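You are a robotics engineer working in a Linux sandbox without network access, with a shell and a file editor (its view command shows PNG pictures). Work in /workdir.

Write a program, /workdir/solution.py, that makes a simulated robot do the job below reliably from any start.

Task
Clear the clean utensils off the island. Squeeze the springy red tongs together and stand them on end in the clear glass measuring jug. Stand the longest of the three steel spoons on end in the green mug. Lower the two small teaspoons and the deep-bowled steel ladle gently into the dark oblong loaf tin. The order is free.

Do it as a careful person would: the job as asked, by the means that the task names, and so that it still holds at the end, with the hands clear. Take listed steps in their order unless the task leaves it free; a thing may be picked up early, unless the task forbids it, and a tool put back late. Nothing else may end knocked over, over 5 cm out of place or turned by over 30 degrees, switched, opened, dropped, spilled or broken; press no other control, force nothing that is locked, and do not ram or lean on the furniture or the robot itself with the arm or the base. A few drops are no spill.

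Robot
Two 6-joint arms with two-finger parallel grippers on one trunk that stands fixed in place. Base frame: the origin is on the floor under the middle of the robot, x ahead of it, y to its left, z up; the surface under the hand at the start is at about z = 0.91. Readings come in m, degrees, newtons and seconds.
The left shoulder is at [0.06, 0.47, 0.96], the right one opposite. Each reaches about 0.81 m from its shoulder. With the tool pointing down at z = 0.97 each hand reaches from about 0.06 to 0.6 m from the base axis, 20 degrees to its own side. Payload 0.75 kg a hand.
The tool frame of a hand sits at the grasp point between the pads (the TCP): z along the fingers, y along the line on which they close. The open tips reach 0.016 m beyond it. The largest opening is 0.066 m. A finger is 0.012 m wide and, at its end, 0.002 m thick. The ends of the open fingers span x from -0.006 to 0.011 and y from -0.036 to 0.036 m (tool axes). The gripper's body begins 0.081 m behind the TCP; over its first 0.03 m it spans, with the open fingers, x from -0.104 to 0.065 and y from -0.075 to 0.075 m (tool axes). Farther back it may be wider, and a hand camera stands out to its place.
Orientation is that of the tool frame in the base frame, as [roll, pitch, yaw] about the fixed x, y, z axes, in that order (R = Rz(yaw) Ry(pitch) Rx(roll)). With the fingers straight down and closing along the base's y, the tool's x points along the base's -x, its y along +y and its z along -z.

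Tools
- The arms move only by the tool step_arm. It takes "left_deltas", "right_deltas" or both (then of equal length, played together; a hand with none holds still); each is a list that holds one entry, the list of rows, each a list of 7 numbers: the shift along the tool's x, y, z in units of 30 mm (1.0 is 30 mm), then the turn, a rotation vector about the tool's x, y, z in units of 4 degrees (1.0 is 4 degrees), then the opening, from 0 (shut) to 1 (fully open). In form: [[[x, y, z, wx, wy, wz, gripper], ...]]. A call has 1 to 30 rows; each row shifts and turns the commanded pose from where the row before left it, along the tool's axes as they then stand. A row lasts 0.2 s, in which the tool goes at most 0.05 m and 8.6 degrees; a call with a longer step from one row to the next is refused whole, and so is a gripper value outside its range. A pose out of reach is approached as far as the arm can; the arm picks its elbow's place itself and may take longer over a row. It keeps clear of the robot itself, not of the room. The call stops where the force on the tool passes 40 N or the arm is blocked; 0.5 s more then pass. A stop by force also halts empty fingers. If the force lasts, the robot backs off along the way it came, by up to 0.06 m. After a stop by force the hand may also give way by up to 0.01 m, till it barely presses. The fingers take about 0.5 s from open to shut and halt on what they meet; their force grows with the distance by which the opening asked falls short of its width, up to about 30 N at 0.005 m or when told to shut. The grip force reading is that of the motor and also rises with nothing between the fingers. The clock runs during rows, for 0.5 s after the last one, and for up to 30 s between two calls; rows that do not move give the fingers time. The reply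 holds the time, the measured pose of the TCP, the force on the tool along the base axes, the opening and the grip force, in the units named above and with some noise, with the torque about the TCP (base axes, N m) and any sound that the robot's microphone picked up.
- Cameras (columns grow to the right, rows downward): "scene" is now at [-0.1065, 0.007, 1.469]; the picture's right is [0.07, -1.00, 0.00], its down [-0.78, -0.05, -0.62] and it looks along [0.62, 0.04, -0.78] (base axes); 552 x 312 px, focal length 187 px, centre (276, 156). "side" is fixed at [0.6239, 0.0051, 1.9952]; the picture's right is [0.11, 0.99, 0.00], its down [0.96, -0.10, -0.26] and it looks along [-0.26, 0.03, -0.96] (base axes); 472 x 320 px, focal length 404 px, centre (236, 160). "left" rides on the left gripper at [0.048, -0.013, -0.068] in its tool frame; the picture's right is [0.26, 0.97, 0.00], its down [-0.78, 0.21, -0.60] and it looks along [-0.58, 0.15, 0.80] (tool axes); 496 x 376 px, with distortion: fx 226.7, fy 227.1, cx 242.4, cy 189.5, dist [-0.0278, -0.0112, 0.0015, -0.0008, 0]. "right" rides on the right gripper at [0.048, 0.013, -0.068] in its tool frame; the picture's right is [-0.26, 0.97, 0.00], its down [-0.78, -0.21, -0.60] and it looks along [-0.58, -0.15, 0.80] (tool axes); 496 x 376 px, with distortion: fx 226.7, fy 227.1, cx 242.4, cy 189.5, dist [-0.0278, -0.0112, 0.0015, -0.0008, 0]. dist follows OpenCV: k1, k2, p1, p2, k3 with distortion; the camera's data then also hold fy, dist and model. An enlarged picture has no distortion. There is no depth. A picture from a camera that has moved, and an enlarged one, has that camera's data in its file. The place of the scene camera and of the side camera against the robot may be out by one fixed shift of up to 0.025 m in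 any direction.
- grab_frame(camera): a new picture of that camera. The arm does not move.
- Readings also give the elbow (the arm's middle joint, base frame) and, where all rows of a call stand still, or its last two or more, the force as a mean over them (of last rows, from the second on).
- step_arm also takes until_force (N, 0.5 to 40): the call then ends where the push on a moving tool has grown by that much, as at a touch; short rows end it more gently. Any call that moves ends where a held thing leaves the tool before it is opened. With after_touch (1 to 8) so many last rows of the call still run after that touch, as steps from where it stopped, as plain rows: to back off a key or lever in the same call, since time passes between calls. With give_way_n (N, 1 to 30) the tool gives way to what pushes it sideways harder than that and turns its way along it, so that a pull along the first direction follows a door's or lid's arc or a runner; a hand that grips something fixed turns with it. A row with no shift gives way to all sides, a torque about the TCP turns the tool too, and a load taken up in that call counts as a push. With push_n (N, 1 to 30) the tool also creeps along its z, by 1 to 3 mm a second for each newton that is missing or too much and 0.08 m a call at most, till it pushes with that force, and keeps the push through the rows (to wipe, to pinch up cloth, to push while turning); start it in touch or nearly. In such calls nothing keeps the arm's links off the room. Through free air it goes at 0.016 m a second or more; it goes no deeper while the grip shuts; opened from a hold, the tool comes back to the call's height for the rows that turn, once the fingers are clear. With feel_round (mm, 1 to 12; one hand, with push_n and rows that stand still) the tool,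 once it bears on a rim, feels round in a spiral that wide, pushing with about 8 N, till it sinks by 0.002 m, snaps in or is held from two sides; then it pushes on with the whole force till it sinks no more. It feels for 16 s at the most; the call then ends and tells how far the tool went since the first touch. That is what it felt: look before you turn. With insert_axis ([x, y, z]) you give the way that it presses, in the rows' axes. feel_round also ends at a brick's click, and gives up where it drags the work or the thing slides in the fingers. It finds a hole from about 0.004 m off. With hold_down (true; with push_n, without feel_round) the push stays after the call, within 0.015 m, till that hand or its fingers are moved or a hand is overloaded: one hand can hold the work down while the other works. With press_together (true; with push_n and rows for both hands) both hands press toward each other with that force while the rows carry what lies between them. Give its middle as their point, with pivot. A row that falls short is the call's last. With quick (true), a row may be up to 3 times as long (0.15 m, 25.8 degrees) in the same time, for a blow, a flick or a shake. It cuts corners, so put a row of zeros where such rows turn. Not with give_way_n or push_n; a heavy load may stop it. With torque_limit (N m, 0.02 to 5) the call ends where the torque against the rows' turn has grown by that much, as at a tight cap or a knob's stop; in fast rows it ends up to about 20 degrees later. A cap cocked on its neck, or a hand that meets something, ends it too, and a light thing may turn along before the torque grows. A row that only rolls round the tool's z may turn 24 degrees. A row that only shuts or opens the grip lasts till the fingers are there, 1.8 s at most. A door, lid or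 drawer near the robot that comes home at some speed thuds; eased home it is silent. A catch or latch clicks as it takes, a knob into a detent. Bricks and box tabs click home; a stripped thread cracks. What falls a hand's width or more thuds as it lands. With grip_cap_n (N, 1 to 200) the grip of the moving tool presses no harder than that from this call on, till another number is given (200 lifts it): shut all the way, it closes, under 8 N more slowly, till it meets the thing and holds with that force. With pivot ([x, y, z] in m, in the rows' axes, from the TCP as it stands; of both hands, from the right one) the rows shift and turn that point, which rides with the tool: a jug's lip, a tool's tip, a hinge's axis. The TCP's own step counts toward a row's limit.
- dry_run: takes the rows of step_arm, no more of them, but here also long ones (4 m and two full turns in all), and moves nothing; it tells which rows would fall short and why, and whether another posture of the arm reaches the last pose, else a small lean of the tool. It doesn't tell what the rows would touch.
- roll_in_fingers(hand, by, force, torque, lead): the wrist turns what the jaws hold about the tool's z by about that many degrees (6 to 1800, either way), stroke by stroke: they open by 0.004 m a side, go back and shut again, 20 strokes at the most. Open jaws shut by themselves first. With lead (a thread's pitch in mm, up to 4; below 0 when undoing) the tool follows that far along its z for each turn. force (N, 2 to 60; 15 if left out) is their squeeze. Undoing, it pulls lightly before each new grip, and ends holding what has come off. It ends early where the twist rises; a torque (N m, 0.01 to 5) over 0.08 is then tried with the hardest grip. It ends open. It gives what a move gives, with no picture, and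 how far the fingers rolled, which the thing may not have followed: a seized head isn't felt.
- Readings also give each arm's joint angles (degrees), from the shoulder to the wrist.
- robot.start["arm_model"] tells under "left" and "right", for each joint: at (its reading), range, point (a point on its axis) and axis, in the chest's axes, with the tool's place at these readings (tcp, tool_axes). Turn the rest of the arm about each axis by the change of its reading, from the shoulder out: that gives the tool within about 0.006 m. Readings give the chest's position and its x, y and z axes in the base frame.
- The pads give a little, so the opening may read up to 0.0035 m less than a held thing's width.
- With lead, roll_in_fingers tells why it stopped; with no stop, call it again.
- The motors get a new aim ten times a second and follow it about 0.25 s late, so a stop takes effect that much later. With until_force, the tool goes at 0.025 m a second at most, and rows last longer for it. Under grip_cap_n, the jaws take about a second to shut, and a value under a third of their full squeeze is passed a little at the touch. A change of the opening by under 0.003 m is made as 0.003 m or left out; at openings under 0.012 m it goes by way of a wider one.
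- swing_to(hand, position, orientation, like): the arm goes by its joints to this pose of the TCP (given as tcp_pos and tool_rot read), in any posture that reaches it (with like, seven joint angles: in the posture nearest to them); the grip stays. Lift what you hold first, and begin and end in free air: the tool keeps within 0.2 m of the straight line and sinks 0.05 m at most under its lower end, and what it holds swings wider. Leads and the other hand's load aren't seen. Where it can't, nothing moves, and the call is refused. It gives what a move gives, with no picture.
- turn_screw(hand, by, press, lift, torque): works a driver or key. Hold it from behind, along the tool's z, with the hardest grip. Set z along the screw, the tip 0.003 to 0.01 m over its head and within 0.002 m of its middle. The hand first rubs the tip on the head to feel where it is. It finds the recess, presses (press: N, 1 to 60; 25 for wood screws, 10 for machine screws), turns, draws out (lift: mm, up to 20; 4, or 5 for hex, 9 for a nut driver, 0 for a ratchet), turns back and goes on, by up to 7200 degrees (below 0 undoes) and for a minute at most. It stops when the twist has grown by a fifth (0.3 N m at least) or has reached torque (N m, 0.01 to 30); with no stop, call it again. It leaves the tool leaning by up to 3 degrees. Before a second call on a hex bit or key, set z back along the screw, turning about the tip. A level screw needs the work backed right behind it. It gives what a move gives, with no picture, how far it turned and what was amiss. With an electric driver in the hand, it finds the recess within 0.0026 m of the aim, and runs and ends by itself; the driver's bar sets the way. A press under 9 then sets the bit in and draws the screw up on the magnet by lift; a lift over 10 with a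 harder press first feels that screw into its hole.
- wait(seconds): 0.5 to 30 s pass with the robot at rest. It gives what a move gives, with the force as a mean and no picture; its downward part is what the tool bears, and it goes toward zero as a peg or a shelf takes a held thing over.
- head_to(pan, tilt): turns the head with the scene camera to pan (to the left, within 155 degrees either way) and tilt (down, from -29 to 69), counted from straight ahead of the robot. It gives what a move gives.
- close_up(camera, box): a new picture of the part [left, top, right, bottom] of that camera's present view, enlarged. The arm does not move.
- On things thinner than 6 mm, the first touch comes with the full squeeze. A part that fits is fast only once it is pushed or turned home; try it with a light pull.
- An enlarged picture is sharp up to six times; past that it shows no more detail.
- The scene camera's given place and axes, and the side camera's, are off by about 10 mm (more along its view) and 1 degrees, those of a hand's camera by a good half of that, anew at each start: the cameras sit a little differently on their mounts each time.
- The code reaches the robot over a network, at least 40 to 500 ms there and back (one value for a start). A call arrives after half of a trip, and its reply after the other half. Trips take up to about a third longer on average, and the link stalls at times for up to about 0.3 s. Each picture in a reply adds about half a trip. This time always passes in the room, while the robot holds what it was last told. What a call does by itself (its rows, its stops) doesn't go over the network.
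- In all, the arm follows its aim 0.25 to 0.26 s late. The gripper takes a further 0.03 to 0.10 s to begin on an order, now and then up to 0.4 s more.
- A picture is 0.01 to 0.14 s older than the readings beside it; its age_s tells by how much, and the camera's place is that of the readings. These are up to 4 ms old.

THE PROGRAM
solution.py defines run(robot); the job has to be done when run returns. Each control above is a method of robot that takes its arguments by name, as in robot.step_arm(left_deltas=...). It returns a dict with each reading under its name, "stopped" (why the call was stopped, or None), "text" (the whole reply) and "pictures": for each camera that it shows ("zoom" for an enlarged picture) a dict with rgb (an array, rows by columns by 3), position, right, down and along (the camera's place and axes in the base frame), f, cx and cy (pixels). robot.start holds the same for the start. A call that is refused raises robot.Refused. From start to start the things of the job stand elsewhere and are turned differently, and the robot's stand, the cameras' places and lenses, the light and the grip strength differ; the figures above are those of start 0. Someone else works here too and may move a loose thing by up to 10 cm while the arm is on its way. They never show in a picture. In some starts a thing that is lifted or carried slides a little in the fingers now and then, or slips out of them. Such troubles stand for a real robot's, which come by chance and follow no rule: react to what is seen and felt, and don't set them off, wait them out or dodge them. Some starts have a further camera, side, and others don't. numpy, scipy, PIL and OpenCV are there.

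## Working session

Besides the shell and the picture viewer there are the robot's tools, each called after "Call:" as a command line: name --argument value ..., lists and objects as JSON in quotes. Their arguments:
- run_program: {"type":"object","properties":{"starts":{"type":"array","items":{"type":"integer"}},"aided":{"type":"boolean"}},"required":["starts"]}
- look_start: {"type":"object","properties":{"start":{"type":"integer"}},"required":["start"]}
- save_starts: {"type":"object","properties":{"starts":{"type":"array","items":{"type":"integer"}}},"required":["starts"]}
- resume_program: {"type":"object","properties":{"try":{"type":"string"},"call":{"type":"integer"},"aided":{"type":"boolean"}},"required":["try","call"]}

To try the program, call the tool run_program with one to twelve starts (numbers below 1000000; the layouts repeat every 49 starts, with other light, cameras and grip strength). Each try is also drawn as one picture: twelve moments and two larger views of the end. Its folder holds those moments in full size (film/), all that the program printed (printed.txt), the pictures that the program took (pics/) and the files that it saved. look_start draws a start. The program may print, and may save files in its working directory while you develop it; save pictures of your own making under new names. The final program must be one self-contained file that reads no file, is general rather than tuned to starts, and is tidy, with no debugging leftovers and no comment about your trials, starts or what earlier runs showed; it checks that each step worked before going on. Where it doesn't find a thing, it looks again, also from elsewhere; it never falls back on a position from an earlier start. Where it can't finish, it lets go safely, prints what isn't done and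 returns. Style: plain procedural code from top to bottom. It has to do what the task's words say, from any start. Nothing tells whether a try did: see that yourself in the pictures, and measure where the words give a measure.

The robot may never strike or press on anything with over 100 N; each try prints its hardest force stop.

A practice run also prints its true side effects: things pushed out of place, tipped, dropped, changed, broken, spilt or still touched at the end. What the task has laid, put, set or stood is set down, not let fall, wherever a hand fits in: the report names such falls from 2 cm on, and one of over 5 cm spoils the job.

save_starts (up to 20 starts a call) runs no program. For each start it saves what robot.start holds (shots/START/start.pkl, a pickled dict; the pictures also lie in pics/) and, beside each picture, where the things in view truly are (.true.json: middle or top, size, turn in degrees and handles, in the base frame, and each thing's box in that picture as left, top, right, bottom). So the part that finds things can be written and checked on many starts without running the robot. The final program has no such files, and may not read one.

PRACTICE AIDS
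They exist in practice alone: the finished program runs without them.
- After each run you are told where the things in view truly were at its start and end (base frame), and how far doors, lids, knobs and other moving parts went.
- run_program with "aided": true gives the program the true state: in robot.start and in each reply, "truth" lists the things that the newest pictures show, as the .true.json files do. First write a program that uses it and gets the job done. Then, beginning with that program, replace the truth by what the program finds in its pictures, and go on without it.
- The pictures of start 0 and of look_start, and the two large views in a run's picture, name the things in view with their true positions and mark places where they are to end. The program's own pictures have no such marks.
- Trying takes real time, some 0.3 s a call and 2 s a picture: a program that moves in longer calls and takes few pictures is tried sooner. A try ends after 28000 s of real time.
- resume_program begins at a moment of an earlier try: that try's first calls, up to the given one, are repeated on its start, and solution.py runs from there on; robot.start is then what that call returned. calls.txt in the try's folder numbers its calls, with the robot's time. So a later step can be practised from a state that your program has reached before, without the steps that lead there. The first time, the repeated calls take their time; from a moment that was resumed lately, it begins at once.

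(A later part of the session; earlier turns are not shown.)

```bash
cd /workdir; cat src/p3.py src/p4.py src/p5.py
```

```text
# ---------------------------------------------------------------- calibration

def unhidden(view, thing, things):
    """The model of a thing in the map, without the points that the tin or the mug cover."""
    frame = facing(view, thing.kind, thing.pose)
    model = model_of(thing).copy()
    model[:, :3], model[:, 3:6] = carried(frame, model[:, :3]), model[:, 3:6] @ frame[:3, :3].T
    eye = place_of(view.camera)
    for other in things:
        nearer = norm(place_of(other.pose) - eye) < norm(place_of(frame) - eye) or thing.kind not in VESSELS
        if other.kind in ("tin", "mug") and other is not thing and nearer:
            hull = cv2.convexHull(pixels_of(view, outline(view, other)).astype(np.float32))
            model = model[[cv2.pointPolygonTest(hull, tuple(pixel), True) < -2
                           for pixel in pixels_of(view, model[:, :3])]]
    return model


def register(view, things):
    """Find a hand camera's true pose from the mapped things; gives points in sight and how well they fit."""
    for spread, levels, count in (([0.012] * 3 + [0.06] * 3, [6, 6, 3, 3, 3, 1, 1], 2000),
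                                  ([0.003] * 3 + [0.008] * 3, [1, 1, 1, 0, 0, 0, 0, 0, 0, 0, 0, 0], 400)):
        model, camera = np.vstack([unhidden(view, thing, things) for thing in things]), view.camera

        def rate(rows, radius):
            return match(view, model, camera @ inv(pose(*rows.T)) @ inv(camera), radius)[0]

        view.camera = camera @ pose(*search(rate, np.zeros(6), spread, levels, count)[0])
    points = np.array([row[:3] for row in model[model[:, 7] > 0][::9]
                       if match(view, np.r_[row[:7], 1][None], np.eye(4))[1]]).reshape(-1, 3)
    score, in_sight = match(view, model, np.eye(4), 0, 0)
    return points, score / max(in_sight, 2)


def calibrate(arm):
    """Fit the arm's joint offsets, its place in the map and its camera's seat to what it saw."""
    usual = np.array([0.05] * 6 + [0.015] * 3 + [0.012] * 3 + [0.005] * 3 + [0.008] * 3)
    sighted = np.array([joints for joints, _, _ in arm.sightings])

    def adopt(values):
        values = values * usual
        arm.offsets, arm.seat = values[:6], pose(*values[12:])
        arm.base = pose(0.4, 0, TABLE) @ pose(*values[6:12]) @ pose(-0.4, 0, -TABLE)

    def misses(values):
        adopt(values)
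        errors = [values]
        for camera, (_, points, rays) in zip(tool_pose(arm, sighted) @ arm.mount @ arm.seat, arm.sightings):
            local = carried(inv(camera), points)
            errors.append((local[:, :2] / local[:, 2:] - rays).ravel() / 0.012)
        return np.concatenate(errors)

    adopt(least_squares(misses, np.zeros(18), loss="soft_l1", f_scale=1.5).x)


# ---------------------------------------------------------------- moving

FULLY_OPEN, EMPTY = 0.066, 0.0006
FIRM, GENTLE = 200, 7
FINGER_LENGTH = 0.016


def read(world, reply):
    for name, arm in world.arms.items():
        arm.joints = radians(np.delete(reply[name + "_joint angles"], 2)) * JOINT_SIGNS[name] + JOINT_ZEROS
        arm.width, arm.upward_force = reply[name + "_width"], reply[name + "_wrist_force"][2]


def send(world, arm, shifts, turns, openings):
    """Play rows on one arm; gives why it stopped, if it did."""
    rows = np.c_[shifts / 0.03, degrees(turns) / 4, np.broadcast_to(openings, len(shifts)) / FULLY_OPEN]
    for first in range(0, len(rows), 30):
        reply = world.robot.step_arm(grip_cap_n=arm.squeeze, **{arm.name + "_deltas": [rows[first:first + 30].tolist()]})
        read(world, reply)
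        if reply["stopped"]:
            arm.aim = arm.joints
            return reply["stopped"]
    return None


def drag(joints, directions):
    """How far sag and friction leave each joint from its aim after moving in these directions."""
    load = np.sin(joints[..., 1:2])
    sag = np.array([0, 0.86, 0.25, 0, 0, 0]) + np.array([0, 1.2, 0.12, 0, 0, 0]) * load
    friction = np.array([0.22, 0.95, 0.5, 0.37, 0.27, 0.27]) + np.array([0, 0.45, -0.1, 0, 0, 0]) * load
    return radians(sag - friction * directions)


def row_sizes(poses):
    """The steps between poses as shares of the longest row allowed."""
    shifts, turns = step_between(poses[:-1], poses[1:])
    return np.maximum(norm(shifts, axis=1) / 0.048, norm(turns, axis=1) / radians(8.3))


def follow(world, arm, path, pace):
    """Run through these joint readings with an eased start and end; gives why it stopped, if it did."""
    knots = np.vstack([arm.joints, path])
    fine = np.linspace(0, len(knots) - 1, 20 * len(knots))
    effort = np.r_[0, np.cumsum(row_sizes(chain(arm, between(knots, fine))[2]) + 1e-9)]
    count = int(effort[-1] / pace) + 3
    speeds = np.minimum(3, 1 + np.minimum(np.arange(count), np.arange(count)[::-1]))
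    stations = between(knots, np.interp(np.cumsum(speeds) / speeds.sum() * effort[-1], effort, fine))
    aims = [arm.aim]
    for before, station in zip(np.vstack([arm.joints, stations]), stations):
        arm.directions = np.where(abs(station - before) > radians(0.02), np.sign(station - before), arm.directions)
        aim = station - drag(station, arm.directions)
        parts = int(row_sizes(chain(arm, np.array([aims[-1], aim]))[2])[0]) + 1
        aims += list(np.linspace(aims[-1], aim, parts + 1)[1:])
    poses = chain(arm, np.array(aims))[2]
    stopped = send(world, arm, *step_between(poses[:-1], poses[1:]), arm.opening)
    if not stopped:
        arm.aim = arm.joints - drag(arm.joints, arm.directions)
    return stopped


def straight(arm, target):
    """Joint readings along the straight line from where the tool is to the target."""
    start = tool_pose(arm)
    shift, turn = step_between(start, target)
    shares = np.linspace(0, 1, 9)[1:, None]
    steps = pose(*(shares * shift).T)
    steps[:, :3, :3] = Rotation.from_rotvec(shares * turn).as_matrix()
    return within_range(np.unwrap(np.vstack([arm.joints, joints_for(arm, start @ steps)]), axis=0)[1:])


def move(world, arm, path, pace=0.9):
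    """Follow a path to its end. On a nearly straight arm mere friction reads as a force stop."""
    knots = np.vstack([arm.joints, path])
    places = np.linspace(0, len(knots) - 1, 20 * len(knots))
    for _ in range(3):
        passed = places[norm(between(knots, places) - arm.joints, axis=1).argmin()]
        stopped = follow(world, arm, knots[min(int(passed) + 1, len(knots) - 1):], pace)
        if not stopped:
            return
        if "force" not in stopped or arm.joints[2] > radians(42):
            break
    raise Trouble(f"the {arm.name} arm was {stopped}")


def move_straight(world, arm, target, pace=0.5):
    move(world, arm, straight(arm, target), pace)


def rise(world, arm, height):
    move_straight(world, arm, lifted(tool_pose(arm), height), 0.4)


def lower(world, arm, height):
    """Ease the TCP down to a height in short steps; gives what is left where something bears first.
    A flat handle is held gently meanwhile, so that it can't snap over between the fingers."""
    touch, behind, width = np.clip(arm.upward_force, 6, 20) + 5, 0, arm.width
    if arm.load and arm.load.kind in STEEL:
        arm.squeeze = GENTLE
    for _ in range(16):
        start = tool_pose(arm)
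        step = min(start[2, 3] - height, 0.005) + 0.0007
        if step < 0.0017 or (arm.load and arm.width < width - 0.001):
            break
        stopped = follow(world, arm, straight(arm, lifted(start, -step)), 0.1)
        if stopped and "force" not in stopped:
            raise Trouble(f"the {arm.name} arm was {stopped}")
        lag = step - (start[2, 3] - tool_pose(arm)[2, 3])
        behind = behind + lag if lag > 0.0015 else 0
        note("lower", round(step, 4), round(step - lag, 4), arm.upward_force, arm.width)  #DEV
        if behind > 0.007 or (behind and arm.upward_force > touch):
            if not stopped:
                send(world, arm, tool_pose(arm)[2:3, :3] * min(behind - 0.001, 0.005), np.zeros((1, 3)), arm.opening)
            note("relieved", round(behind, 4), arm.upward_force)  #DEV
            break
    return tool_pose(arm)[2, 3] - height


def set_opening(world, arm, opening, steps=1):
    arm.opening, still = opening, np.zeros((steps, 3))
    for _ in range(3):
        if not send(world, arm, still, still, np.linspace(np.clip(arm.width, 0, FULLY_OPEN), opening, steps + 1)[1:]):
            return


# ---------------------------------------------------------------- planning

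TONGS_SHUT = tongs_model(0.006)
PADS = pose(0.0025, 0, 0.008)
LIFT = 0.11
FLOOR = {"tin": 0.002, "mug": 0.007, "jug": 0.007}
RIM = {"tin": 0.07, "mug": 0.095, "jug": 0.119}
VESSEL_FOR = {"teaspoon": "tin", "ladle": "tin", "spoon": "mug", "tongs": "jug"}
END = {"teaspoon": 0.07, "ladle": 0.1, "spoon": 0.0945, "tongs": 0.138}
# A hold: the best place along the thing, how far from there is still good, the opening before the
# grip and after it, the most that the shut fingers may read, and the arm of the tongs that is
# taken alone (0 for the whole thing).
HOLDS = {"teaspoon": SimpleNamespace(along=-0.008, leeway=0.012, opening=0.032, release=0.018, width=0.012, leg=0),
         "ladle": SimpleNamespace(along=-0.012, leeway=0.025, opening=0.038, release=0.024, width=0.021, leg=0),
         "spoon": SimpleNamespace(along=-0.025, leeway=0.01, opening=0.034, release=0.04, width=0.015, leg=0),
         "tongs": SimpleNamespace(along=-0.02, leeway=0.015, opening=0.06, release=0.066, width=0.024, leg=0)}
LEG_HOLDS = [SimpleNamespace(along=0.005, leeway=0.018, opening=0.026, release=0.022, width=0.014, leg=leg)
             for leg in (-1, 1)]


def held_model(arm):
    return TONGS_SHUT if arm.load.kind == "tongs" and not arm.hold.leg else model_of(arm.load)


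def finger_balls(opening):
    """Balls (x, y, z, radius) that fill the two wedge-shaped fingers, in the tool's axes."""
    balls = []
    for back in (0.004, 0.015, 0.028, 0.042, 0.056, 0.07):
        radius = min(0.0015 + 0.22 * back, 0.015)
        balls += [[0.0025 + edge * (0.007 + 0.243 * back - radius), side * (opening / 2 + radius),
                   FINGER_LENGTH - back, radius] for side in (-1, 1) for edge in (-1, 1)]
    return np.array(balls)


def body_balls(arm):
    rail = [[x, y, -0.096, 0.016] for x in (-0.015, 0.015) for y in (-0.06, -0.03, 0, 0.03, 0.06)]
    return np.array(rail + [[0.054, -0.014 * SIDE[arm.name], -0.08, 0.018], [-0.055, 0, -0.112, 0.024],
                            [-0.09, 0, -0.118, 0.026], [0, 0, -0.14, 0.045], [0, 0, -HAND, 0.04]])


def obstacles(world, ignored=None):
    """Points on everything that is mapped."""
    clouds = [np.zeros((1, 3))]
    for thing in world.things:
        if thing is ignored or (thing.placed and VESSEL_FOR[thing.kind] == "tin"):
            continue
        if thing.kind == "tin":
            points = [edge for z in np.linspace(0.01, 0.07, 7)
                      for edge in oblong(0.107 + 0.16 * z, 0.047 + 0.16 * z, z, 25)] + oblong(0.125, 0.065, 0.07, 25)
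        elif thing.kind in ROUND:
            foot, top = (0.037, 0.038) if thing.kind == "mug" else (0.039, 0.054)
            points = [arc(*[foot + (top - foot) * share] * 2, RIM[thing.kind] * share, 36)
                      for share in np.linspace(0, 1, 10)] + [HANDLES[thing.kind]]
        else:
            points = [body_points(model_of(thing))]
        clouds.append(carried(thing.pose, np.vstack(points)))
    return cKDTree(np.vstack(clouds))


def gaps(arm, joints, cloud, balls):
    """For balls on the tool and along the forearm: the gap to the obstacles, and their undersides."""
    _, wrist, tool = (arm.base @ frame for frame in chain(arm, joints + arm.offsets))
    centres = np.concatenate([carried(tool, balls[..., :3]), carried(wrist, line(0, 0, [-0.07, -0.14]))], -2)
    radii = np.r_[balls.reshape(-1, *balls.shape[-2:])[0, :, 3], 0.04, 0.04]
    distances = np.minimum(cloud.query(centres, distance_upper_bound=0.08)[0], 0.08)
    return distances - radii, centres - line(0, 0, radii)


def posture_cost(arm, tools, cloud, openings, margin, lean_costs):
    """Joint readings for stacks of tool poses (one stack a stage), and what speaks against them."""
    joints = joints_for(arm, tools)
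    reached = tool_pose(arm, joints)
    body = body_balls(arm)
    gap, undersides = gaps(arm, joints, cloud, np.array([[np.vstack([finger_balls(width), body])] for width in openings]))
    lean = np.arccos(np.clip((reached[..., :3, 2] * tools[..., :3, 2]).sum(-1), -1, 1))
    cost = 3 * degrees(over(joints, JOINT_HIGH) + over(JOINT_LOW, joints)).sum(-1)
    cost += 3000 * norm(place_of(reached) - place_of(tools), axis=-1)
    cost += degrees(lean) * np.array(lean_costs)[:, None]
    cost += 3 * (over(margin, gap.min(-1)) / 0.01) ** 2 + 20 * over(margin / 2.5, gap.min(-1)) / 0.01
    cost += (over(TABLE + 0.07, undersides[..., -len(body) - 2:, 2].min(-1)) / 0.015) ** 2
    return joints, cost.sum(0) + 0.2 * degrees(over(abs(np.diff(joints, axis=0)), 0.7)).sum((0, -1))


def grasp_pose(handle, hold, flip, rows):
    """Fingertips on the table astride the handle; rows hold the place along it and three tilts."""
    along, tilt, side, skew = np.moveaxis(rows, -1, 0)
    height = hold.opening / 2 * abs(np.sin(side)) + 0.007 * abs(np.sin(tilt)) + 0.008 * np.cos(tilt)
    return handle @ pose(along, 0, height, side, tilt, skew) @ pose(roll=pi, yaw=flip * pi) @ inv(PADS)


def look_poses(handle, grasp, flip):
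    """Where the hand camera sees the whole item, and where it takes its last look."""
    ahead = handle[:3, 0] * (-0.04 if flip else 0.05)
    return pose(*(ahead + [0, 0, 0.12])) @ grasp, lifted(grasp, 0.045)


def in_hand(tool, handle):
    """The handle's pose in the tool's axes once the fingers have centred and aligned it."""
    seen = inv(tool) @ handle
    axis = seen[..., :3, 0]
    return (pose(seen[..., 0, 3], 0, seen[..., 2, 3], pitch=np.arctan2(-axis[..., 2], axis[..., 0]))
            @ pose(roll=pi * (np.cross(axis, seen[..., :3, 2])[..., 1] > 0)))


def pick_cost(arm, handle, hold, flip, rows, cloud):
    grasp = grasp_pose(handle, hold, flip, rows)
    stages = np.array([*look_poses(handle, grasp, flip), grasp, lifted(grasp, LIFT)])
    joints, cost = posture_cost(arm, stages, cloud, [FULLY_OPEN, hold.opening + 0.006, hold.opening, hold.width],
                                0.018, [0, 0, 1, 0])
    cost += (((rows - [hold.along, 0, 0, 0]) / [hold.leeway, radians(16), 0.0045 / hold.opening, radians(4)]) ** 2).sum(-1)
    return joints[-1], cost + 5 * over(abs(rows[:, 0] - hold.along) / hold.leeway, 1.5)


def item_stages(vessel, kind, rows):
    """The item's poses above the vessel, half way in and at rest."""
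    if vessel.kind == "tin":
        along, aside, tilt, side, turn = np.moveaxis(rows, -1, 0)
        rest = vessel.pose @ pose(along, aside, FLOOR["tin"], side, tilt) @ pose(yaw=turn)
        return np.array([lifted(rest, 0.095), lifted(rest, 0.045), rest])
    heading, lean, side = np.moveaxis(rows, -1, 0)
    upright = pose(roll=side) @ pose(roll=pi, pitch=pi / 2 + lean) @ pose(-END[kind], 0, -0.013)
    axis = pose(*place_of(vessel.pose), yaw=heading)
    back, rim = -0.014 if kind == "spoon" else -0.004, RIM[vessel.kind]
    return np.array([axis @ pose(x, 0, z) @ upright
                     for x, z in ((-0.008, rim + 0.025), (-0.008, rim / 2), (back, FLOOR[vessel.kind]))])


def place_choices(world, arm, vessel, kind):
    """The ways to put an item in: for each the best figures and how far from them is still good."""
    if vessel.kind != "tin":
        heading = np.arctan2(*(place_of(vessel.pose) - shoulder(arm))[1::-1])
        return [(np.array([heading, radians(22 if kind == "spoon" else 15), 0]), radians([35, 4, 2.5]))]
    if kind == "ladle":
        return [(np.array([0, 0, 0, 0, turn]), np.r_[0.002, 0.004, radians([2.5, 7, 2])]) for turn in (0, pi)]
    taken = [(inv(vessel.pose) @ thing.pose)[1, 3] for thing in world.things
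             if thing.placed and thing.kind == "teaspoon"]
    sides = [-np.sign(taken[0]) or 1] if taken else [-1, 1]
    return [(np.array([0, 0.02 * side, 0, 0, turn]), np.r_[0.014, 0.007, radians([5, 9, 5])])
            for turn in (0, pi) for side in sides]


def place_cost(arm, vessel, kind, grip, choice, rows, cloud):
    tools, hold = item_stages(vessel, kind, rows) @ inv(grip), HOLDS[kind]
    cost = (((rows - choice[0]) / choice[1]) ** 2).sum(-1)
    if vessel.kind == "tin":
        joints, posture = posture_cost(arm, tools, cloud, [hold.release] * 3, 0.014, [0, 0.05, 2])
        return joints[0], cost + posture + 3000 * over(abs(rows[:, 0]) + END[kind], 0.1)
    tools = np.concatenate([tools, tools[-1:] @ pose(z=-0.07)])
    joints, posture = posture_cost(arm, tools, cloud, [hold.width] * 2 + [hold.release] * 2, 0.018, [2, 2, 2, 0])
    return joints[0], cost + posture + 0.1 * degrees(over(radians(24), joints[..., 4].min(0)))


def arms_reaching(world, *frames):
    return [arm for arm in world.arms.values() if all(norm(place_of(frame) - shoulder(arm)) < 0.82 for frame in frames)]


def plan_job(world, item, vessel):
    """Choose the arm and the grip that suit both picking the item up and putting it in."""
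    cloud, hold, plans = obstacles(world, item), HOLDS[item.kind], []
    hold = altered(hold, along=hold.along + hold.leeway * (0, 0, -0.5, 0.5)[world.failures.count(item.kind) % 4])
    handle = handle_of(item, hold.leg)
    for arm, flip in product(arms_reaching(world, item.pose, vessel.pose), (0, 1)):
        for choice in place_choices(world, arm, vessel, item.kind):
            def rate(rows, _):
                start, picking = pick_cost(arm, handle, hold, flip, rows[:, :4], cloud)
                grip = in_hand(grasp_pose(handle, hold, flip, rows[:, :4]), handle) @ inv(handle_line(item.roll))
                end, placing = place_cost(arm, vessel, item.kind, grip, choice, rows[:, 4:], cloud)
                return -(picking + placing + 0.3 * abs(end - start).max(-1) + 0.1 * abs(start - arm.joints).max(-1))

            spread = np.r_[hold.leeway, radians([20, 8, 5]), choice[1]]
            best, score = search(rate, np.r_[hold.along, 0, 0, 0, choice[0]], spread, range(14), 60)
            plans.append(SimpleNamespace(arm=arm, hold=hold, flip=flip, grasp=best[:4], cost=-score,
                                         picking=pick_cost(arm, handle, hold, flip, best[None, :4], cloud)[1][0]))
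    return min(plans, key=lambda plan: plan.cost, default=SimpleNamespace(cost=np.inf, picking=np.inf))


def plan_placing(world, arm, vessel):
    """The best figures for putting the item in as it is now held, and what speaks against them."""
    cloud, kind, plans = obstacles(world, arm.load), arm.load.kind, []
    for choice in place_choices(world, arm, vessel, kind):
        def rate(rows, _):
            joints, cost = place_cost(arm, vessel, kind, arm.grip, choice, rows, cloud)
            return -(cost + 0.5 * abs(joints - arm.joints).max(-1))

        plans.append(search(rate, choice[0], choice[1], range(14), 80))
    figures, score = max(plans, key=lambda plan: plan[1])
    return figures, -score


def free_spot(world, item, vessel):
    """The nearest bare place for an item where the arm that reaches its vessel has room to grip it."""
    x, y, yaw = np.mgrid[-0.2:0.21:0.01, -0.2:0.21:0.01, -0.8:0.81:0.2].reshape(3, -1)
    frames = pose(x, y) @ item.pose @ pose(yaw=yaw)
    cloud, points = obstacles(world, item), body_points(model_of(item))[::3]
    body, middle = carried(frames, points), place_of(frames @ pose(HOLDS[item.kind].along))
    home = min((shoulder(arm) for arm in world.arms.values()), key=lambda home: norm(home - place_of(vessel.pose)))
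    front = min(thing.pose[0, 3] for thing in world.things if thing.kind in VESSELS)
    cost = np.hypot(x, y) + 0.04 * abs(yaw) + 10 * over(0.025, cloud.query(body, distance_upper_bound=0.03)[0].min(-1))
    cost += 5 * over(0.095, cloud.query(middle + [0, 0, 0.08], distance_upper_bound=0.1)[0])
    cost += 3 * over(abs(norm(middle - home, axis=1) - 0.45), 0.16) + 10 * over(front, body[..., 0].min(-1))
    area = part(np.vstack([points * [1.1, 1, 0] + [0, side, 0] for side in (-0.025, 0, 0.025)]), BUSY, 1)
    clutter, in_sight = np.sum([match(without_things(view, world.things), area, frames, 1, 0) for view in world.views], 0)
    return frames[np.argmin(cost + 2 * clutter / (in_sight + 0.1))]


def plan_shift(world, item, spot):
    """Choose arm and grip for moving an item to a spot on the table; tongs may go by one of their arms."""
    cloud, plans = obstacles(world, item), []
    holds = LEG_HOLDS if item.kind == "tongs" else [altered(HOLDS[item.kind], leeway=0.025)]
    for arm, hold, flip in product(arms_reaching(world, item.pose, spot), holds, (0, 1)):
        def rate(rows, _):
            start, first = pick_cost(arm, handle_of(item, hold.leg), hold, flip, rows, cloud)
            end, second = pick_cost(arm, handle_of(altered(item, pose=spot), hold.leg), hold, flip, rows, cloud)
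            return -(first + 0.5 * second + 0.3 * abs(end - start).max(-1) + 0.1 * abs(start - arm.joints).max(-1))

        best, score = search(rate, [hold.along, 0, 0, 0], np.r_[hold.leeway, radians([20, 8, 5])], range(12), 50)
        plans.append(SimpleNamespace(arm=arm, hold=hold, flip=flip, grasp=best, cost=-score))
    return min(plans, key=lambda plan: plan.cost, default=SimpleNamespace(cost=np.inf))


def travel(world, arm, goal):
    """Cross to these joint readings on the lowest way that clears everything, even if the load swings a little."""
    cloud = obstacles(world, arm.load)
    balls = np.vstack([finger_balls(arm.opening), body_balls(arm)])
    if arm.load:
        points = carried(arm.grip, body_points(held_model(arm))[::2])
        balls = np.vstack([balls, np.c_[points, 0.003 + 0.2 * norm(points, axis=1)]])
    mapped = np.array([place_of(thing.pose) for thing in world.things] + [[0.4, 0, 0]])
    ends = np.array([arm.joints, within_range(goal)])
    tools, ways = tool_pose(arm, ends), []
    x, y, _ = (shoulder(arm) - place_of(tools)).T
    for height, inward in product(np.arange(0, 0.21, 0.02), (0, 0.15)):
        raised = joints_for(arm, pose(inward * x, inward * y, height) @ tools)
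        raised = within_range(np.unwrap([ends, raised], axis=0)[1])
        knots = np.array([ends[0], 0.9 * raised[0] + 0.1 * raised[1], 0.1 * raised[0] + 0.9 * raised[1], ends[1]])
        gap, under = gaps(arm, between(knots, np.r_[0:1:5j, 1:2:25j, 2:3:5j]), cloud, balls)
        unmapped = (under[..., 0] > mapped[:, 0].max() + 0.08) | (abs(under[..., 1]) > abs(mapped[:, 1]).max() + 0.1)
        room = np.minimum(gap, under[..., 2] - TABLE - np.where(unmapped, 0.13, 0.06)).min(-1)
        wanted = np.minimum(0.03, np.interp(np.arange(35), [0, 5, 29, 34], [room[0], 0.03, 0.03, room[-1]]))
        ways.append((100 * over(wanted, room).max() + 3 * (height + inward), knots))
    move(world, arm, min(ways, key=lambda way: way[0])[1][1:], 0.75 if arm.load else 0.95)
```

```bash
cd /workdir; cat src/p6.py src/p7.py; cat dev/wrap.py
```

```text
# ---------------------------------------------------------------- looking

COUNTS = {"tin": 1, "mug": 1, "tongs": 1, "jug": 1, "ladle": 1, "spoon": 1, "teaspoon": 2}
SURE = {"tin": 0.6, "mug": 0.5, "tongs": 0.33, "jug": 0.42, "ladle": 0.48, "spoon": 0.53, "teaspoon": 0.46}
# Postures of the right arm from which its camera surveys the table; the first angle counts from
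# the direction of the things. The left arm mirrors them.
SURVEY_POSTURES = radians([[0, 6, 64, 0, 106, -20], [33, 13, 64, -41, 86, -80], [-32, 24, 52, 50, 81, 115],
                           [-8, -10, 99, 38, 29, 119], [0, 15, 67, 0, 38, 160]])


def hand_camera(arm):
    return tool_pose(arm) @ arm.mount @ arm.seat


def without_fingers(view, arm):
    return without(view, *[carried(tool_pose(arm), [
        [0.0025 + edge * (0.012 + 0.25 * back), side * (arm.width / 2 + out), 0.021 - back]
        for back in (0, 0.08) for edge in (-1, 1) for out in (-0.004, 0.008 + 0.3 * back)]) for side in (-1, 1)])


def without_arm(view, arm):
    elbow, wrist, tool = (arm.base @ frame for frame in chain(arm, arm.joints + arm.offsets))
    links = np.array([shoulder(arm), place_of(elbow), place_of(wrist), place_of(tool @ pose(z=-0.14))])
    balls = np.vstack([finger_balls(arm.width), body_balls(arm)])
    centres = np.vstack([carried(tool, balls[:, :3]), between(links, np.linspace(0, 3, 40))])
    radii, seen = np.r_[balls[:, 3] * 1.25 + 0.005, np.full(40, 0.045)], view.seen.copy()
    for pixel, radius, depth in zip(pixels_of(view, centres), radii, carried(inv(view.camera), centres)[:, 2]):
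        if depth > 0.1:
            cv2.circle(seen, pixel.astype(int).tolist(), int(view.focal * radius / depth), 0, -1)
    return altered(view, seen=seen)


def take_view(world, arm=None, box=None):
    """A picture from the head or from an arm's camera, whole or enlarged, with the robot left out."""
    name, camera = (arm.name, hand_camera(arm)) if arm else ("scene", world.head)
    if box:
        view = make_view(world.robot.close_up(camera=name, box=box)["pictures"]["zoom"], camera)
    else:
        view = make_view(world.robot.grab_frame(camera=name)["pictures"][name], camera)
    for each in world.arms.values():
        view = without_fingers(view, each) if each is arm else without_arm(view, each)
    return altered(view, arm=arm, box=box, credit=0.0)


def close_view(world, point, half_width, arm=None):
    """An enlarged picture round a point."""
    lens = world.robot.start["pictures"][arm.name if arm else "scene"]
    size = np.array(lens["rgb"].shape[1::-1])
    local = carried(inv(hand_camera(arm) if arm else world.head), [point])[0]
    half = np.clip(half_width * lens["f"] / max(local[2], 0.05) / size[0], 1 / 12, 0.49) * size
    middle = np.clip([lens["cx"], lens["cy"]] + lens["f"] * local[:2] / max(local[2], 0.05), half, size - half)
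    return take_view(world, arm, [int(round(value)) for value in np.r_[middle - half, middle + half]])


def retaken(world, views):
    return [take_view(world, view.arm, view.box) for view in views]


def of_kind(world, *kinds):
    return [thing for thing in world.things if thing.kind in kinds]


def missing(world):
    return [kind for kind, count in COUNTS.items() for _ in range(count - len(of_kind(world, kind)))]


def forget(world, thing):
    world.things = [other for other in world.things if other is not thing]
    world.last_seen.append(place_of(thing.pose))


def collides(world, thing):
    """Whether a thing lying here would reach into the mug or the jug."""
    body = carried(thing.pose, body_points(model_of(thing)))[:, :2]
    return any(norm(body - vessel.pose[:2, 3], axis=1).min() < 0.028 for vessel in of_kind(world, *ROUND))


def find(world, kind, views):
    """Search these views for one more thing of a kind; the likely places get a closer look."""
    undisturbed = not world.last_seen
    guesses = [(guess.score + view.credit, guess, view) for view in views
               for guess in candidates(without_things(view, world.things), kind, 4, undisturbed)
               if guess.score > 0.6 * SURE[kind] and not collides(world, guess)]
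    fits = []
    for promise, guess, view in sorted(guesses, key=lambda entry: -entry[0]):
        if len(fits) == 3 or any(fit.score > promise + 0.06 for fit in fits):
            break
        if any(norm(place_of(guess.pose - fit.pose)) < 0.015 and guess.pose[:3, 0] @ fit.pose[:3, 0] > 0.9 for fit in fits):
            continue
        close = close_view(world, place_of(guess.pose) + [0, 0, RIM.get(kind, 0.02) / 2], 0.23, view.arm)
        close = without_things(close, world.things)
        fits.append(identify(close, guess, undisturbed))
        fits[-1].score += view.credit - 0.2 * wrong_size(close, fits[-1])
        if kind in ROUND:
            turn_to_handle(close, fits[-1])
    best = max(fits, key=lambda fit: fit.score, default=None)
    note("find", kind, views[0].arm and views[0].arm.name, sorted([round(g[0], 2) for g in guesses])[::-1][:4], [round(f.score, 2) for f in fits], best and (np.round(place_of(best.pose), 3), best.roll))  #DEV
    if best and best.score > SURE[kind]:
        world.things.append(best)


def level_head(world):
    """Take the first overviews, and the head camera's true height from the size at which it sees the tin."""
    world.first_views = [close_view(world, [0.5, y, TABLE], 0.47) for y in (-0.2, 0.2)]
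    guesses = [guess for view in world.first_views for guess in candidates(view, "tin", 2)]
    if guesses:
        guess = max(guesses, key=lambda guess: guess.score)
        view = close_view(world, place_of(guess.pose) + [0, 0, 0.05], 0.23)
        fit = max((fit_lying(view, guess, 0.006, 0.025) for _ in range(4)), key=lambda fit: fit.score)
        note("level", round(fit.score, 2), round(fit.pose[2, 3] - TABLE, 4))  #DEV
        if fit.score > 0.8 * SURE["tin"]:
            world.head = lifted(world.head, TABLE - fit.pose[2, 3])


def is_there(view, thing):
    """Whether the thing is at its mapped place, as far as this view can tell."""
    fit = fit_lying(view, thing, 0.003, least=0.4, keep_roll=True)
    in_sight = match(view, model_of(thing), facing(view, thing.kind, thing.pose))[1]
    shift = norm(place_of(handle_of(fit) - handle_of(thing)))
    note("there", thing.kind, round(fit.score, 2), round(in_sight, 2), round(shift, 4))  #DEV
    return in_sight < 0.4 or (fit.score > 0.75 * SURE[thing.kind] and shift < 0.01)


def survey(world):
    """Bring the map up to date. What was moved or dropped shows as new, which counts in its favour."""
    world.views = retaken(world, world.first_views)
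    filled = [VESSEL_FOR[thing.kind] for thing in of_kind(world, "spoon", "tongs") if thing.placed]
    for thing in [thing for thing in world.things if not thing.placed and thing.kind not in filled]:
        covers = [other for other in world.things if other is not thing and thing.kind not in VESSELS
                  and (other.placed or other.kind in ("tin", "mug"))]
        view = max(world.views, key=lambda view: match(view, model_of(thing), facing(view, thing.kind, thing.pose))[1])
        if not is_there(without_things(view, covers), thing):
            forget(world, thing)
    changes = [altered(only_new(view, first), credit=0.1) for view, first in zip(world.views, world.first_views)]
    for kind in missing(world):
        find(world, kind, world.views + changes)


def take_sighting(world, arm):
    view = take_view(world, arm)
    points, quality = register(view, [thing for thing in world.things if not thing.placed])
    note("sighting", arm.name, round(quality, 2), len(points), np.round(place_of(view.camera) - place_of(hand_camera(arm)), 4))  #DEV
    if quality > 0.29 and len(points) >= 10:
        local = carried(inv(view.camera), points)
        arm.sightings.append((arm.joints, points, local[:, :2] / local[:, 2:]))
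        calibrate(arm)


def calibrate_arm(world, arm):
    middle = np.mean([place_of(thing.pose) for thing in world.things] + [[0.45, 0.2 * SIDE[arm.name], 0]], 0)
    bearing, mirror = np.arctan2(*(middle - shoulder(arm))[1::-1]), -SIDE[arm.name]
    for posture in SURVEY_POSTURES * [mirror, 1, 1, mirror, 1, mirror] + [bearing, 0, 0, 0, 0, 0]:
        move(world, arm, [posture], 0.95)
        take_sighting(world, arm)
    stand_by(world, arm)
    take_sighting(world, arm)


def hover_over(world, arm, point):
    """Hold the hand camera high over a point, or as near to that as the arm comes."""
    way = np.asarray(point)[:2] - shoulder(arm)[:2]
    bearing, distance = np.arctan2(way[1], way[0]), np.clip(norm(way) - 0.08, 0.25, 0.48)
    tool = pose(*shoulder(arm)[:2], yaw=bearing) @ pose(distance, 0, TABLE + 0.22, roll=pi, yaw=pi)
    arm.opening = FULLY_OPEN
    travel(world, arm, np.clip(joints_for(arm, tool @ pose(pitch=radians(15))), JOINT_LOW, JOINT_HIGH))


def look_around(world):
    """Search with the hand cameras for what the head camera can't find, first where things were last seen."""
    for x, y, *_ in world.last_seen[:-3:-1] + [(0.5, -0.3), (0.5, 0.3), (0.45, -0.05), (0.45, 0.05), (0.3, -0.15), (0.3, 0.15)]:
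        if missing(world):
            arm, other = (world.arms[name] for name in sorted(SIDE, key=lambda name: -SIDE[name] * y))
            stand_by(world, other)
            hover_over(world, arm, [x, y])
            view = take_view(world, arm)
            for kind in missing(world):
                find(world, kind, [view])


def stand_by(world, arm, watched=(0.5, 0.0, TABLE)):
    """Wait at the side, out of the head camera's view, with the hand camera on a point."""
    spot = np.array([0.3, 0.44 * SIDE[arm.name], 1.23])
    x, y, z = watched - spot
    tool = pose(*spot, pitch=pi / 2 + np.arctan2(-z, np.hypot(x, y)) + radians(30), yaw=np.arctan2(y, x))
    tool = tool @ pose(roll=radians(10) * SIDE[arm.name])
    goal = np.clip(joints_for(arm, tool), JOINT_LOW, JOINT_HIGH)
    arm.opening = FULLY_OPEN
    if abs(goal - arm.joints).max() > radians(7):
        travel(world, arm, goal)


# ---------------------------------------------------------------- picking and placing

def look_again(world, arm, item, near):
    others = [thing for thing in world.things if thing is not item and thing.kind != "jug"]
    view, spread = without_things(take_view(world, arm), others), 0.004 if near else 0.01
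    fit = fit_lying(view, item, spread, least=0.3, keep_roll=near)
    shift = norm(place_of(handle_of(fit) - handle_of(item)))
    note("look", spread, item.kind, round(fit.score, 2), fit.roll, np.round(place_of(fit.pose - item.pose), 4))  #DEV
    keep("look", views=[view], kind=item.kind, pose=fit.pose, roll=fit.roll, guess=item.pose, guess_roll=item.roll, score=fit.score, spread=spread)  #DEV
    if fit.score < 0.45 or shift > 2.5 * spread:
        forget(world, item)
        raise Trouble(f"the {item.kind} is not where it was")
    item.pose, item.roll = fit.pose, fit.roll


def check_grip(arm, item, hold):
    if not (0.008 if item.kind == "tongs" and not hold.leg else EMPTY) < arm.width < hold.width:
        raise Trouble(f"the fingers aren't holding the {item.kind}")


def pick(world, plan, item):
    """Home in on the item with the hand camera, feel for the table and shut the fingers on the handle."""
    arm, hold = plan.arm, plan.hold

    def grasp():
        return grasp_pose(handle_of(item, hold.leg), hold, plan.flip, plan.grasp)

    travel(world, arm, joints_for(arm, look_poses(item.pose, grasp(), plan.flip)[0]))
    look_again(world, arm, item, near=False)
    arm.opening = hold.opening + 0.006
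    move_straight(world, arm, look_poses(item.pose, grasp(), plan.flip)[1])
    look_again(world, arm, item, near=True)
    arm.opening = hold.opening
    for height in (0.03, 0.013):
        move_straight(world, arm, lifted(grasp(), height), 0.2)
        note("down", np.round(place_of(tool_pose(arm)) - place_of(lifted(grasp(), height)), 4))  #DEV
        if norm(place_of(tool_pose(arm) - lifted(grasp(), height))) > 0.013:
            raise Trouble(f"something is in the fingers' way to the {item.kind}")
    tips = carried(tool_pose(arm), line([-0.0045, 0.0095] * 2, np.repeat([-0.5, 0.5], 2) * arm.opening, FINGER_LENGTH))
    floor = TABLE + (0.005 if item.kind == "tongs" else -0.001)
    left = lower(world, arm, tool_pose(arm)[2, 3] - tips[:, 2].min() + floor)
    tool = tool_pose(arm)
    note("touch", round(left, 4), np.round(place_of(tool) - place_of(grasp()), 4))  #DEV
    if left > 0.009:
        raise Trouble(f"the fingers didn't get down beside the {item.kind}")
    arm.squeeze = FIRM
    set_opening(world, arm, 0)
    note("shut", arm.width, np.round(place_of(tool_pose(arm)) - place_of(tool), 4))  #DEV
    check_grip(arm, item, hold)
    handle = in_hand(tool, handle_of(item, hold.leg))
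    if item.kind == "ladle":
        item.roll = 0 if arm.width > 0.007 else np.copysign(1.45, item.roll)
    arm.load, arm.hold, arm.picked_at, arm.grip = item, hold, tool, handle @ inv(handle_line(item.roll, hold.leg))
    keep("grip", arm=arm.name, kind=item.kind, grip=arm.grip, tool=tool)  #DEV


def measure_grip(arm, views, earlier):
    """See from outside how the load has slid or swung in the fingers; gives how far it has moved."""
    item, tool, grip = arm.load, tool_pose(arm), arm.grip
    check_grip(arm, item, arm.hold)
    changes = [only_new(view, before) for view, before in zip(views, earlier)]
    spread, fits = np.array([0.012, 0.003, 0.003, 0.3]), []
    for roll in [roll for roll in MODELS[item.kind] if abs(roll) == abs(item.roll)]:
        model = TONGS_SHUT if item.kind == "tongs" else MODELS[item.kind][roll]
        model = model[(model[:, 7] > 0) | (abs(model[:, 1]) < 0.012)]

        def grips(rows):
            slide, aside, out, swing = np.moveaxis(rows, -1, 0)
            handle = grip @ handle_line(item.roll) @ pose(slide)
            return PADS @ pose(0, aside, out, pitch=swing) @ inv(PADS) @ handle @ inv(handle_line(roll))

        def rate(rows, radius):
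            doubt = 0.02 * ((rows / spread)[:, :3] ** 2).sum(-1) + 0.15 * abs(rows[:, 3])
            return sum(match(view, model, tool @ grips(rows), radius)[0] for view in changes) - doubt

        best, score = search(rate, np.outer(np.linspace(-1.2, 1.2, 9), [0, 0, 0, 1]), spread, [6] * 4 + [3] * 6, 600)
        note("held", item.kind, roll, arm.width, round(score, 2), round(rate(np.zeros((1, 4)), 3)[0], 2), np.round(best * [1000, 1000, 1000, 57.3]))  #DEV
        fits.append((score, grips(best), roll))
        if roll == item.roll:
            fits.append((rate(np.zeros((1, 4)), 3)[0] + 0.05, grip, roll))
    _, arm.grip, item.roll = max(fits, key=lambda fit: fit[0])
    keep("held", views=views, before=earlier, kind=item.kind, roll=item.roll, tool=tool, grip=grip, fit=arm.grip, score=score)  #DEV
    return norm(carried(arm.grip - grip, body_points(held_model(arm))), axis=1).max()


def let_go(world, arm, opening):
    arm.load = None
    set_opening(world, arm, opening, 4)


def lay_down(world, arm, rest):
    """Put what the hand holds on the table, with the tool at this pose."""
    if norm(place_of(rest - tool_pose(arm))[:2]) > 0.02:
        travel(world, arm, joints_for(arm, lifted(rest, 0.05)))
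    move_straight(world, arm, lifted(rest, 0.014), 0.25)
    lower(world, arm, rest[2, 3] + 0.001)
    let_go(world, arm, arm.hold.release)
    rise(world, arm, LIFT)


def shift(world, item, vessel):
    """Move an item that is hemmed in or too far away to where it can be gripped well."""
    spot = free_spot(world, item, vessel)
    plan = plan_shift(world, item, spot)
    note("shift", item.kind, np.round(place_of(item.pose), 3), np.round(place_of(spot), 3), round(plan.cost, 1), plan.cost < 1e9 and (plan.arm.name, plan.flip, plan.hold.leg, np.round(plan.grasp, 3)))  #DEV
    if plan.cost > 80:
        raise Trouble(f"neither hand can get at the {item.kind}")
    pick(world, plan, item)
    rise(world, plan.arm, 0.03)
    check_grip(plan.arm, item, plan.hold)
    lay_down(world, plan.arm, spot @ inv(plan.arm.grip))
    item.pose = spot


def bring_over(world, arm, vessel, earlier):
    """Hold the load just above the vessel, however it lies in the fingers; gives the figures for putting it in."""
    for _ in range(4):
        figures, cost = plan_placing(world, arm, vessel)
        note("placing", round(cost, 1), np.round(figures, 3))  #DEV
        if cost > 150:
            break
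        travel(world, arm, joints_for(arm, item_stages(vessel, arm.load.kind, figures)[0] @ inv(arm.grip)))
        views = retaken(world, earlier)
        moved = measure_grip(arm, views, earlier)
        if not any(is_there(view, vessel) for view in views):
            forget(world, vessel)
            raise Trouble(f"the {vessel.kind} is not where it was")
        if moved < 0.015:
            return figures
    raise Trouble(f"the {arm.load.kind} lies badly in the fingers")


def put_in(world, arm, vessel, figures):
    """Lower the load until it bears, let go and draw the fingers back."""
    item, hold = arm.load, arm.hold
    above, halfway, rest = item_stages(vessel, item.kind, figures) @ inv(arm.grip)
    for tool in (above, halfway, lifted(rest, 0.016)):
        move_straight(world, arm, tool, 0.22)
        check_grip(arm, item, hold)
        note("in", np.round(place_of(tool_pose(arm) - tool), 4), arm.upward_force, arm.width)  #DEV
    left = lower(world, arm, rest[2, 3] - 0.006)
    note("set down", round(left, 4), np.round(place_of(tool_pose(arm)) - place_of(rest), 4), arm.width)  #DEV
    if left > 0.032:
        arm.squeeze = FIRM
        move_straight(world, arm, above, 0.3)
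        raise Trouble(f"the {item.kind} doesn't go down into the {vessel.kind}")
    item.pose, item.placed = tool_pose(arm) @ arm.grip, True
    let_go(world, arm, hold.release)
    move_straight(world, arm, lifted(tool_pose(arm), LIFT) if vessel.kind == "tin" else tool_pose(arm) @ pose(z=-0.07), 0.3)


def check_inside(world, item, vessel, figures, views):
    """Find the item where it has come to rest in the vessel."""
    model = model_of(item)
    if vessel.kind in ROUND:
        model = model[model[:, 0] < END[item.kind] - RIM[vessel.kind] - 0.01]

    def rate(rows, radius):
        scores, in_sight = np.sum([match(view, model, item_stages(vessel, item.kind, rows)[2], radius, 0) for view in views], 0)
        return scores / np.maximum(in_sight, 0.25)

    best, score = search(rate, figures, [1.2, 0.12, 0.12] if vessel.kind in ROUND else [0.012, 0.012, 0.04, 0.3, 0.12], [6, 6, 3, 3, 3, 1, 1], 600)
    item.pose = item_stages(vessel, item.kind, best)[2]
    note("inside", item.kind, round(score, 2), np.round(best - figures, 3))  #DEV
    keep("inside", views=views, kind=item.kind, roll=item.roll, vessel=vessel, pose=item.pose, figures=figures, score=score)  #DEV
    if score < 0.15:
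        forget(world, item)
        raise Trouble(f"the {item.kind} isn't to be seen in the {vessel.kind}")


def put_away(world, item, vessel):
    plan = plan_job(world, item, vessel)
    note("plan", item.kind, round(plan.cost, 1), round(plan.picking, 1), plan.cost < 1e9 and (plan.arm.name, plan.flip, round(plan.grasp[0], 3), np.round(degrees(plan.grasp[1:]))))  #DEV
    if plan.picking > (11, 25, 60)[min(world.shifts.count(item.kind), 2)]:
        world.shifts.append(item.kind)
        shift(world, item, vessel)
        return
    if plan.cost > 150:
        raise Trouble(f"neither arm can take the {item.kind} to the {vessel.kind}")
    arm, helper = sorted(world.arms.values(), key=lambda arm: arm is not plan.arm)
    spots = place_of(item.pose) + [0, 0, LIFT], place_of(vessel.pose) + [0, 0, RIM[vessel.kind] + 0.03]
    stand_by(world, helper, np.mean(spots, 0))
    over_item, over_vessel = ([close_view(world, spot, 0.27), close_view(world, spot, 0.2, helper)] for spot in spots)
    pick(world, plan, item)
    rise(world, arm, LIFT)
    measure_grip(arm, retaken(world, over_item), over_item)
    figures = bring_over(world, arm, vessel, over_vessel)
    put_in(world, arm, vessel, figures)
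    if vessel.kind == "tin":
        set_opening(world, arm, FULLY_OPEN)
        check_inside(world, item, vessel, figures, [take_view(world, arm)])
    else:
        stand_by(world, arm)
        check_inside(world, item, vessel, figures, list(map(only_new, retaken(world, over_vessel), over_vessel)))


def clear_hand(world, arm):
    """Put back what the hand still holds and take the arm out of the way."""
    if arm.load and arm.width > EMPTY:
        rise(world, arm, over(TABLE + 0.12, tool_pose(arm)[2, 3]))
        lay_down(world, arm, arm.picked_at)
    elif arm.load:
        arm.load.pose = tool_pose(arm)
        forget(world, arm.load)
        arm.load = None
    if arm.opening < 0.01:
        set_opening(world, arm, arm.width + 0.014)
    if tool_pose(arm)[2, 3] < TABLE + 0.1:
        rise(world, arm, TABLE + 0.13 - tool_pose(arm)[2, 3])
    stand_by(world, arm)


def attempt(world, step, *arguments):
    """Carry out a step; tells whether it went through, and says why if it didn't."""
    try:
        step(world, *arguments)
    except (Trouble, world.robot.Refused) as trouble:
        note("TROUBLE", trouble)  #DEV
        print(f"Setback: {trouble}.")
        return False
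    return True


def clear_hands(world):
    for arm in sorted(world.arms.values(), key=lambda arm: arm.load is None):
        for _ in range(3):
            if attempt(world, clear_hand, arm):
                break


def set_up(robot):
    world = SimpleNamespace(robot=robot, things=[], arms={}, shifts=[], failures=[], last_seen=[])
    for name in SIDE:
        tool = pose(*robot.start[name + "_tcp_pos"], *radians(robot.start[name + "_tool_rot"]))
        world.arms[name] = SimpleNamespace(
            name=name, base=np.eye(4), offsets=np.zeros(6), seat=np.eye(4), sightings=[], load=None, squeeze=FIRM,
            mount=inv(tool) @ given_camera(robot.start["pictures"][name]), opening=FULLY_OPEN, directions=np.zeros(6))
    read(world, robot.start)
    for arm in world.arms.values():
        arm.aim = arm.joints
    clear_hands(world)
    robot.head_to(pan=0, tilt=45)
    world.head = given_camera(robot.grab_frame(camera="scene")["pictures"]["scene"])
    return world


def next_item(world):
    """The utensil to do next: those for the tin first, and one that gave trouble after the others."""
    waiting = [thing for kind, vessel in VESSEL_FOR.items() for thing in of_kind(world, kind)
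               if not thing.placed and of_kind(world, vessel) and world.failures.count(kind) < 5 * COUNTS[kind]]
    return min(waiting, key=lambda thing: world.failures.count(thing.kind) // (2 * COUNTS[thing.kind]), default=None)


def run(robot):
    world = set_up(robot)
    level_head(world)
    survey(world)
    keep("map", things=world.things, head=world.head)  #DEV
    for arm in world.arms.values():
        for _ in range(2):
            if len(arm.sightings) < 4:
                attempt(world, calibrate_arm, arm)
                clear_hands(world)
        note("arm", np.round(degrees(arm.offsets), 1), np.round(place_of(arm.seat), 4))  #DEV
        keep("arm", arm=arm)  #DEV
    searches = 0
    for _ in range(40):
        item = next_item(world)
        if item:
            if not attempt(world, put_away, item, of_kind(world, VESSEL_FOR[item.kind])[0]):
                world.failures.append(item.kind)
        elif missing(world) and searches < 3:
            searches += 1
            attempt(world, look_around)
        else:
            break
        clear_hands(world)
        if item:
            survey(world)
    for kind, vessel in VESSEL_FOR.items():
        if sum(thing.placed for thing in of_kind(world, kind)) < COUNTS[kind]:
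            print(f"Not done: a {kind} is not in the {vessel}.")


import pickle, copy, traceback, time
LOG = []; NOTES = []
def note(*a):
    NOTES.append("%d " % len([l for l in LOG if l[0] != 'keep']) + " ".join(str(x).replace("np.float64", "").replace("np.float32", "") for x in a))
def slim(x):
    if isinstance(x, SimpleNamespace): return SimpleNamespace(**{k: slim(v) for k, v in vars(x).items() if k not in ("cues", "widened")})
    if isinstance(x, list): return [slim(v) for v in x]
    return copy.deepcopy(x)
def keep(tag, **kw):
    LOG.append(("keep", tag, {k: slim(v) for k, v in kw.items()}))
class Proxy:
    def __init__(s, r): s.r = r; s.start = r.start; s.Refused = r.Refused; LOG.append(("start", {}, r.start))
    def __getattr__(s, n):
        def f(**kw):
            o = getattr(s.r, n)(**kw); LOG.append((n, kw, o))
            if o.get("stopped") and "as much as was asked" not in o["stopped"]: note("STOP", o["stopped"])
            return o
        return f
real_run = run
def run(robot):
    np.set_printoptions(suppress=True, precision=4, linewidth=200)
    try: real_run(Proxy(robot))
    except Exception: print(traceback.format_exc()[-200:]); note(traceback.format_exc())
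    finally:
        note("cpu", time.process_time())
        open("notes.txt", "w").write("\n".join(NOTES) + "\n"); pickle.dump(LOG, open("log.pkl", "wb"))
```

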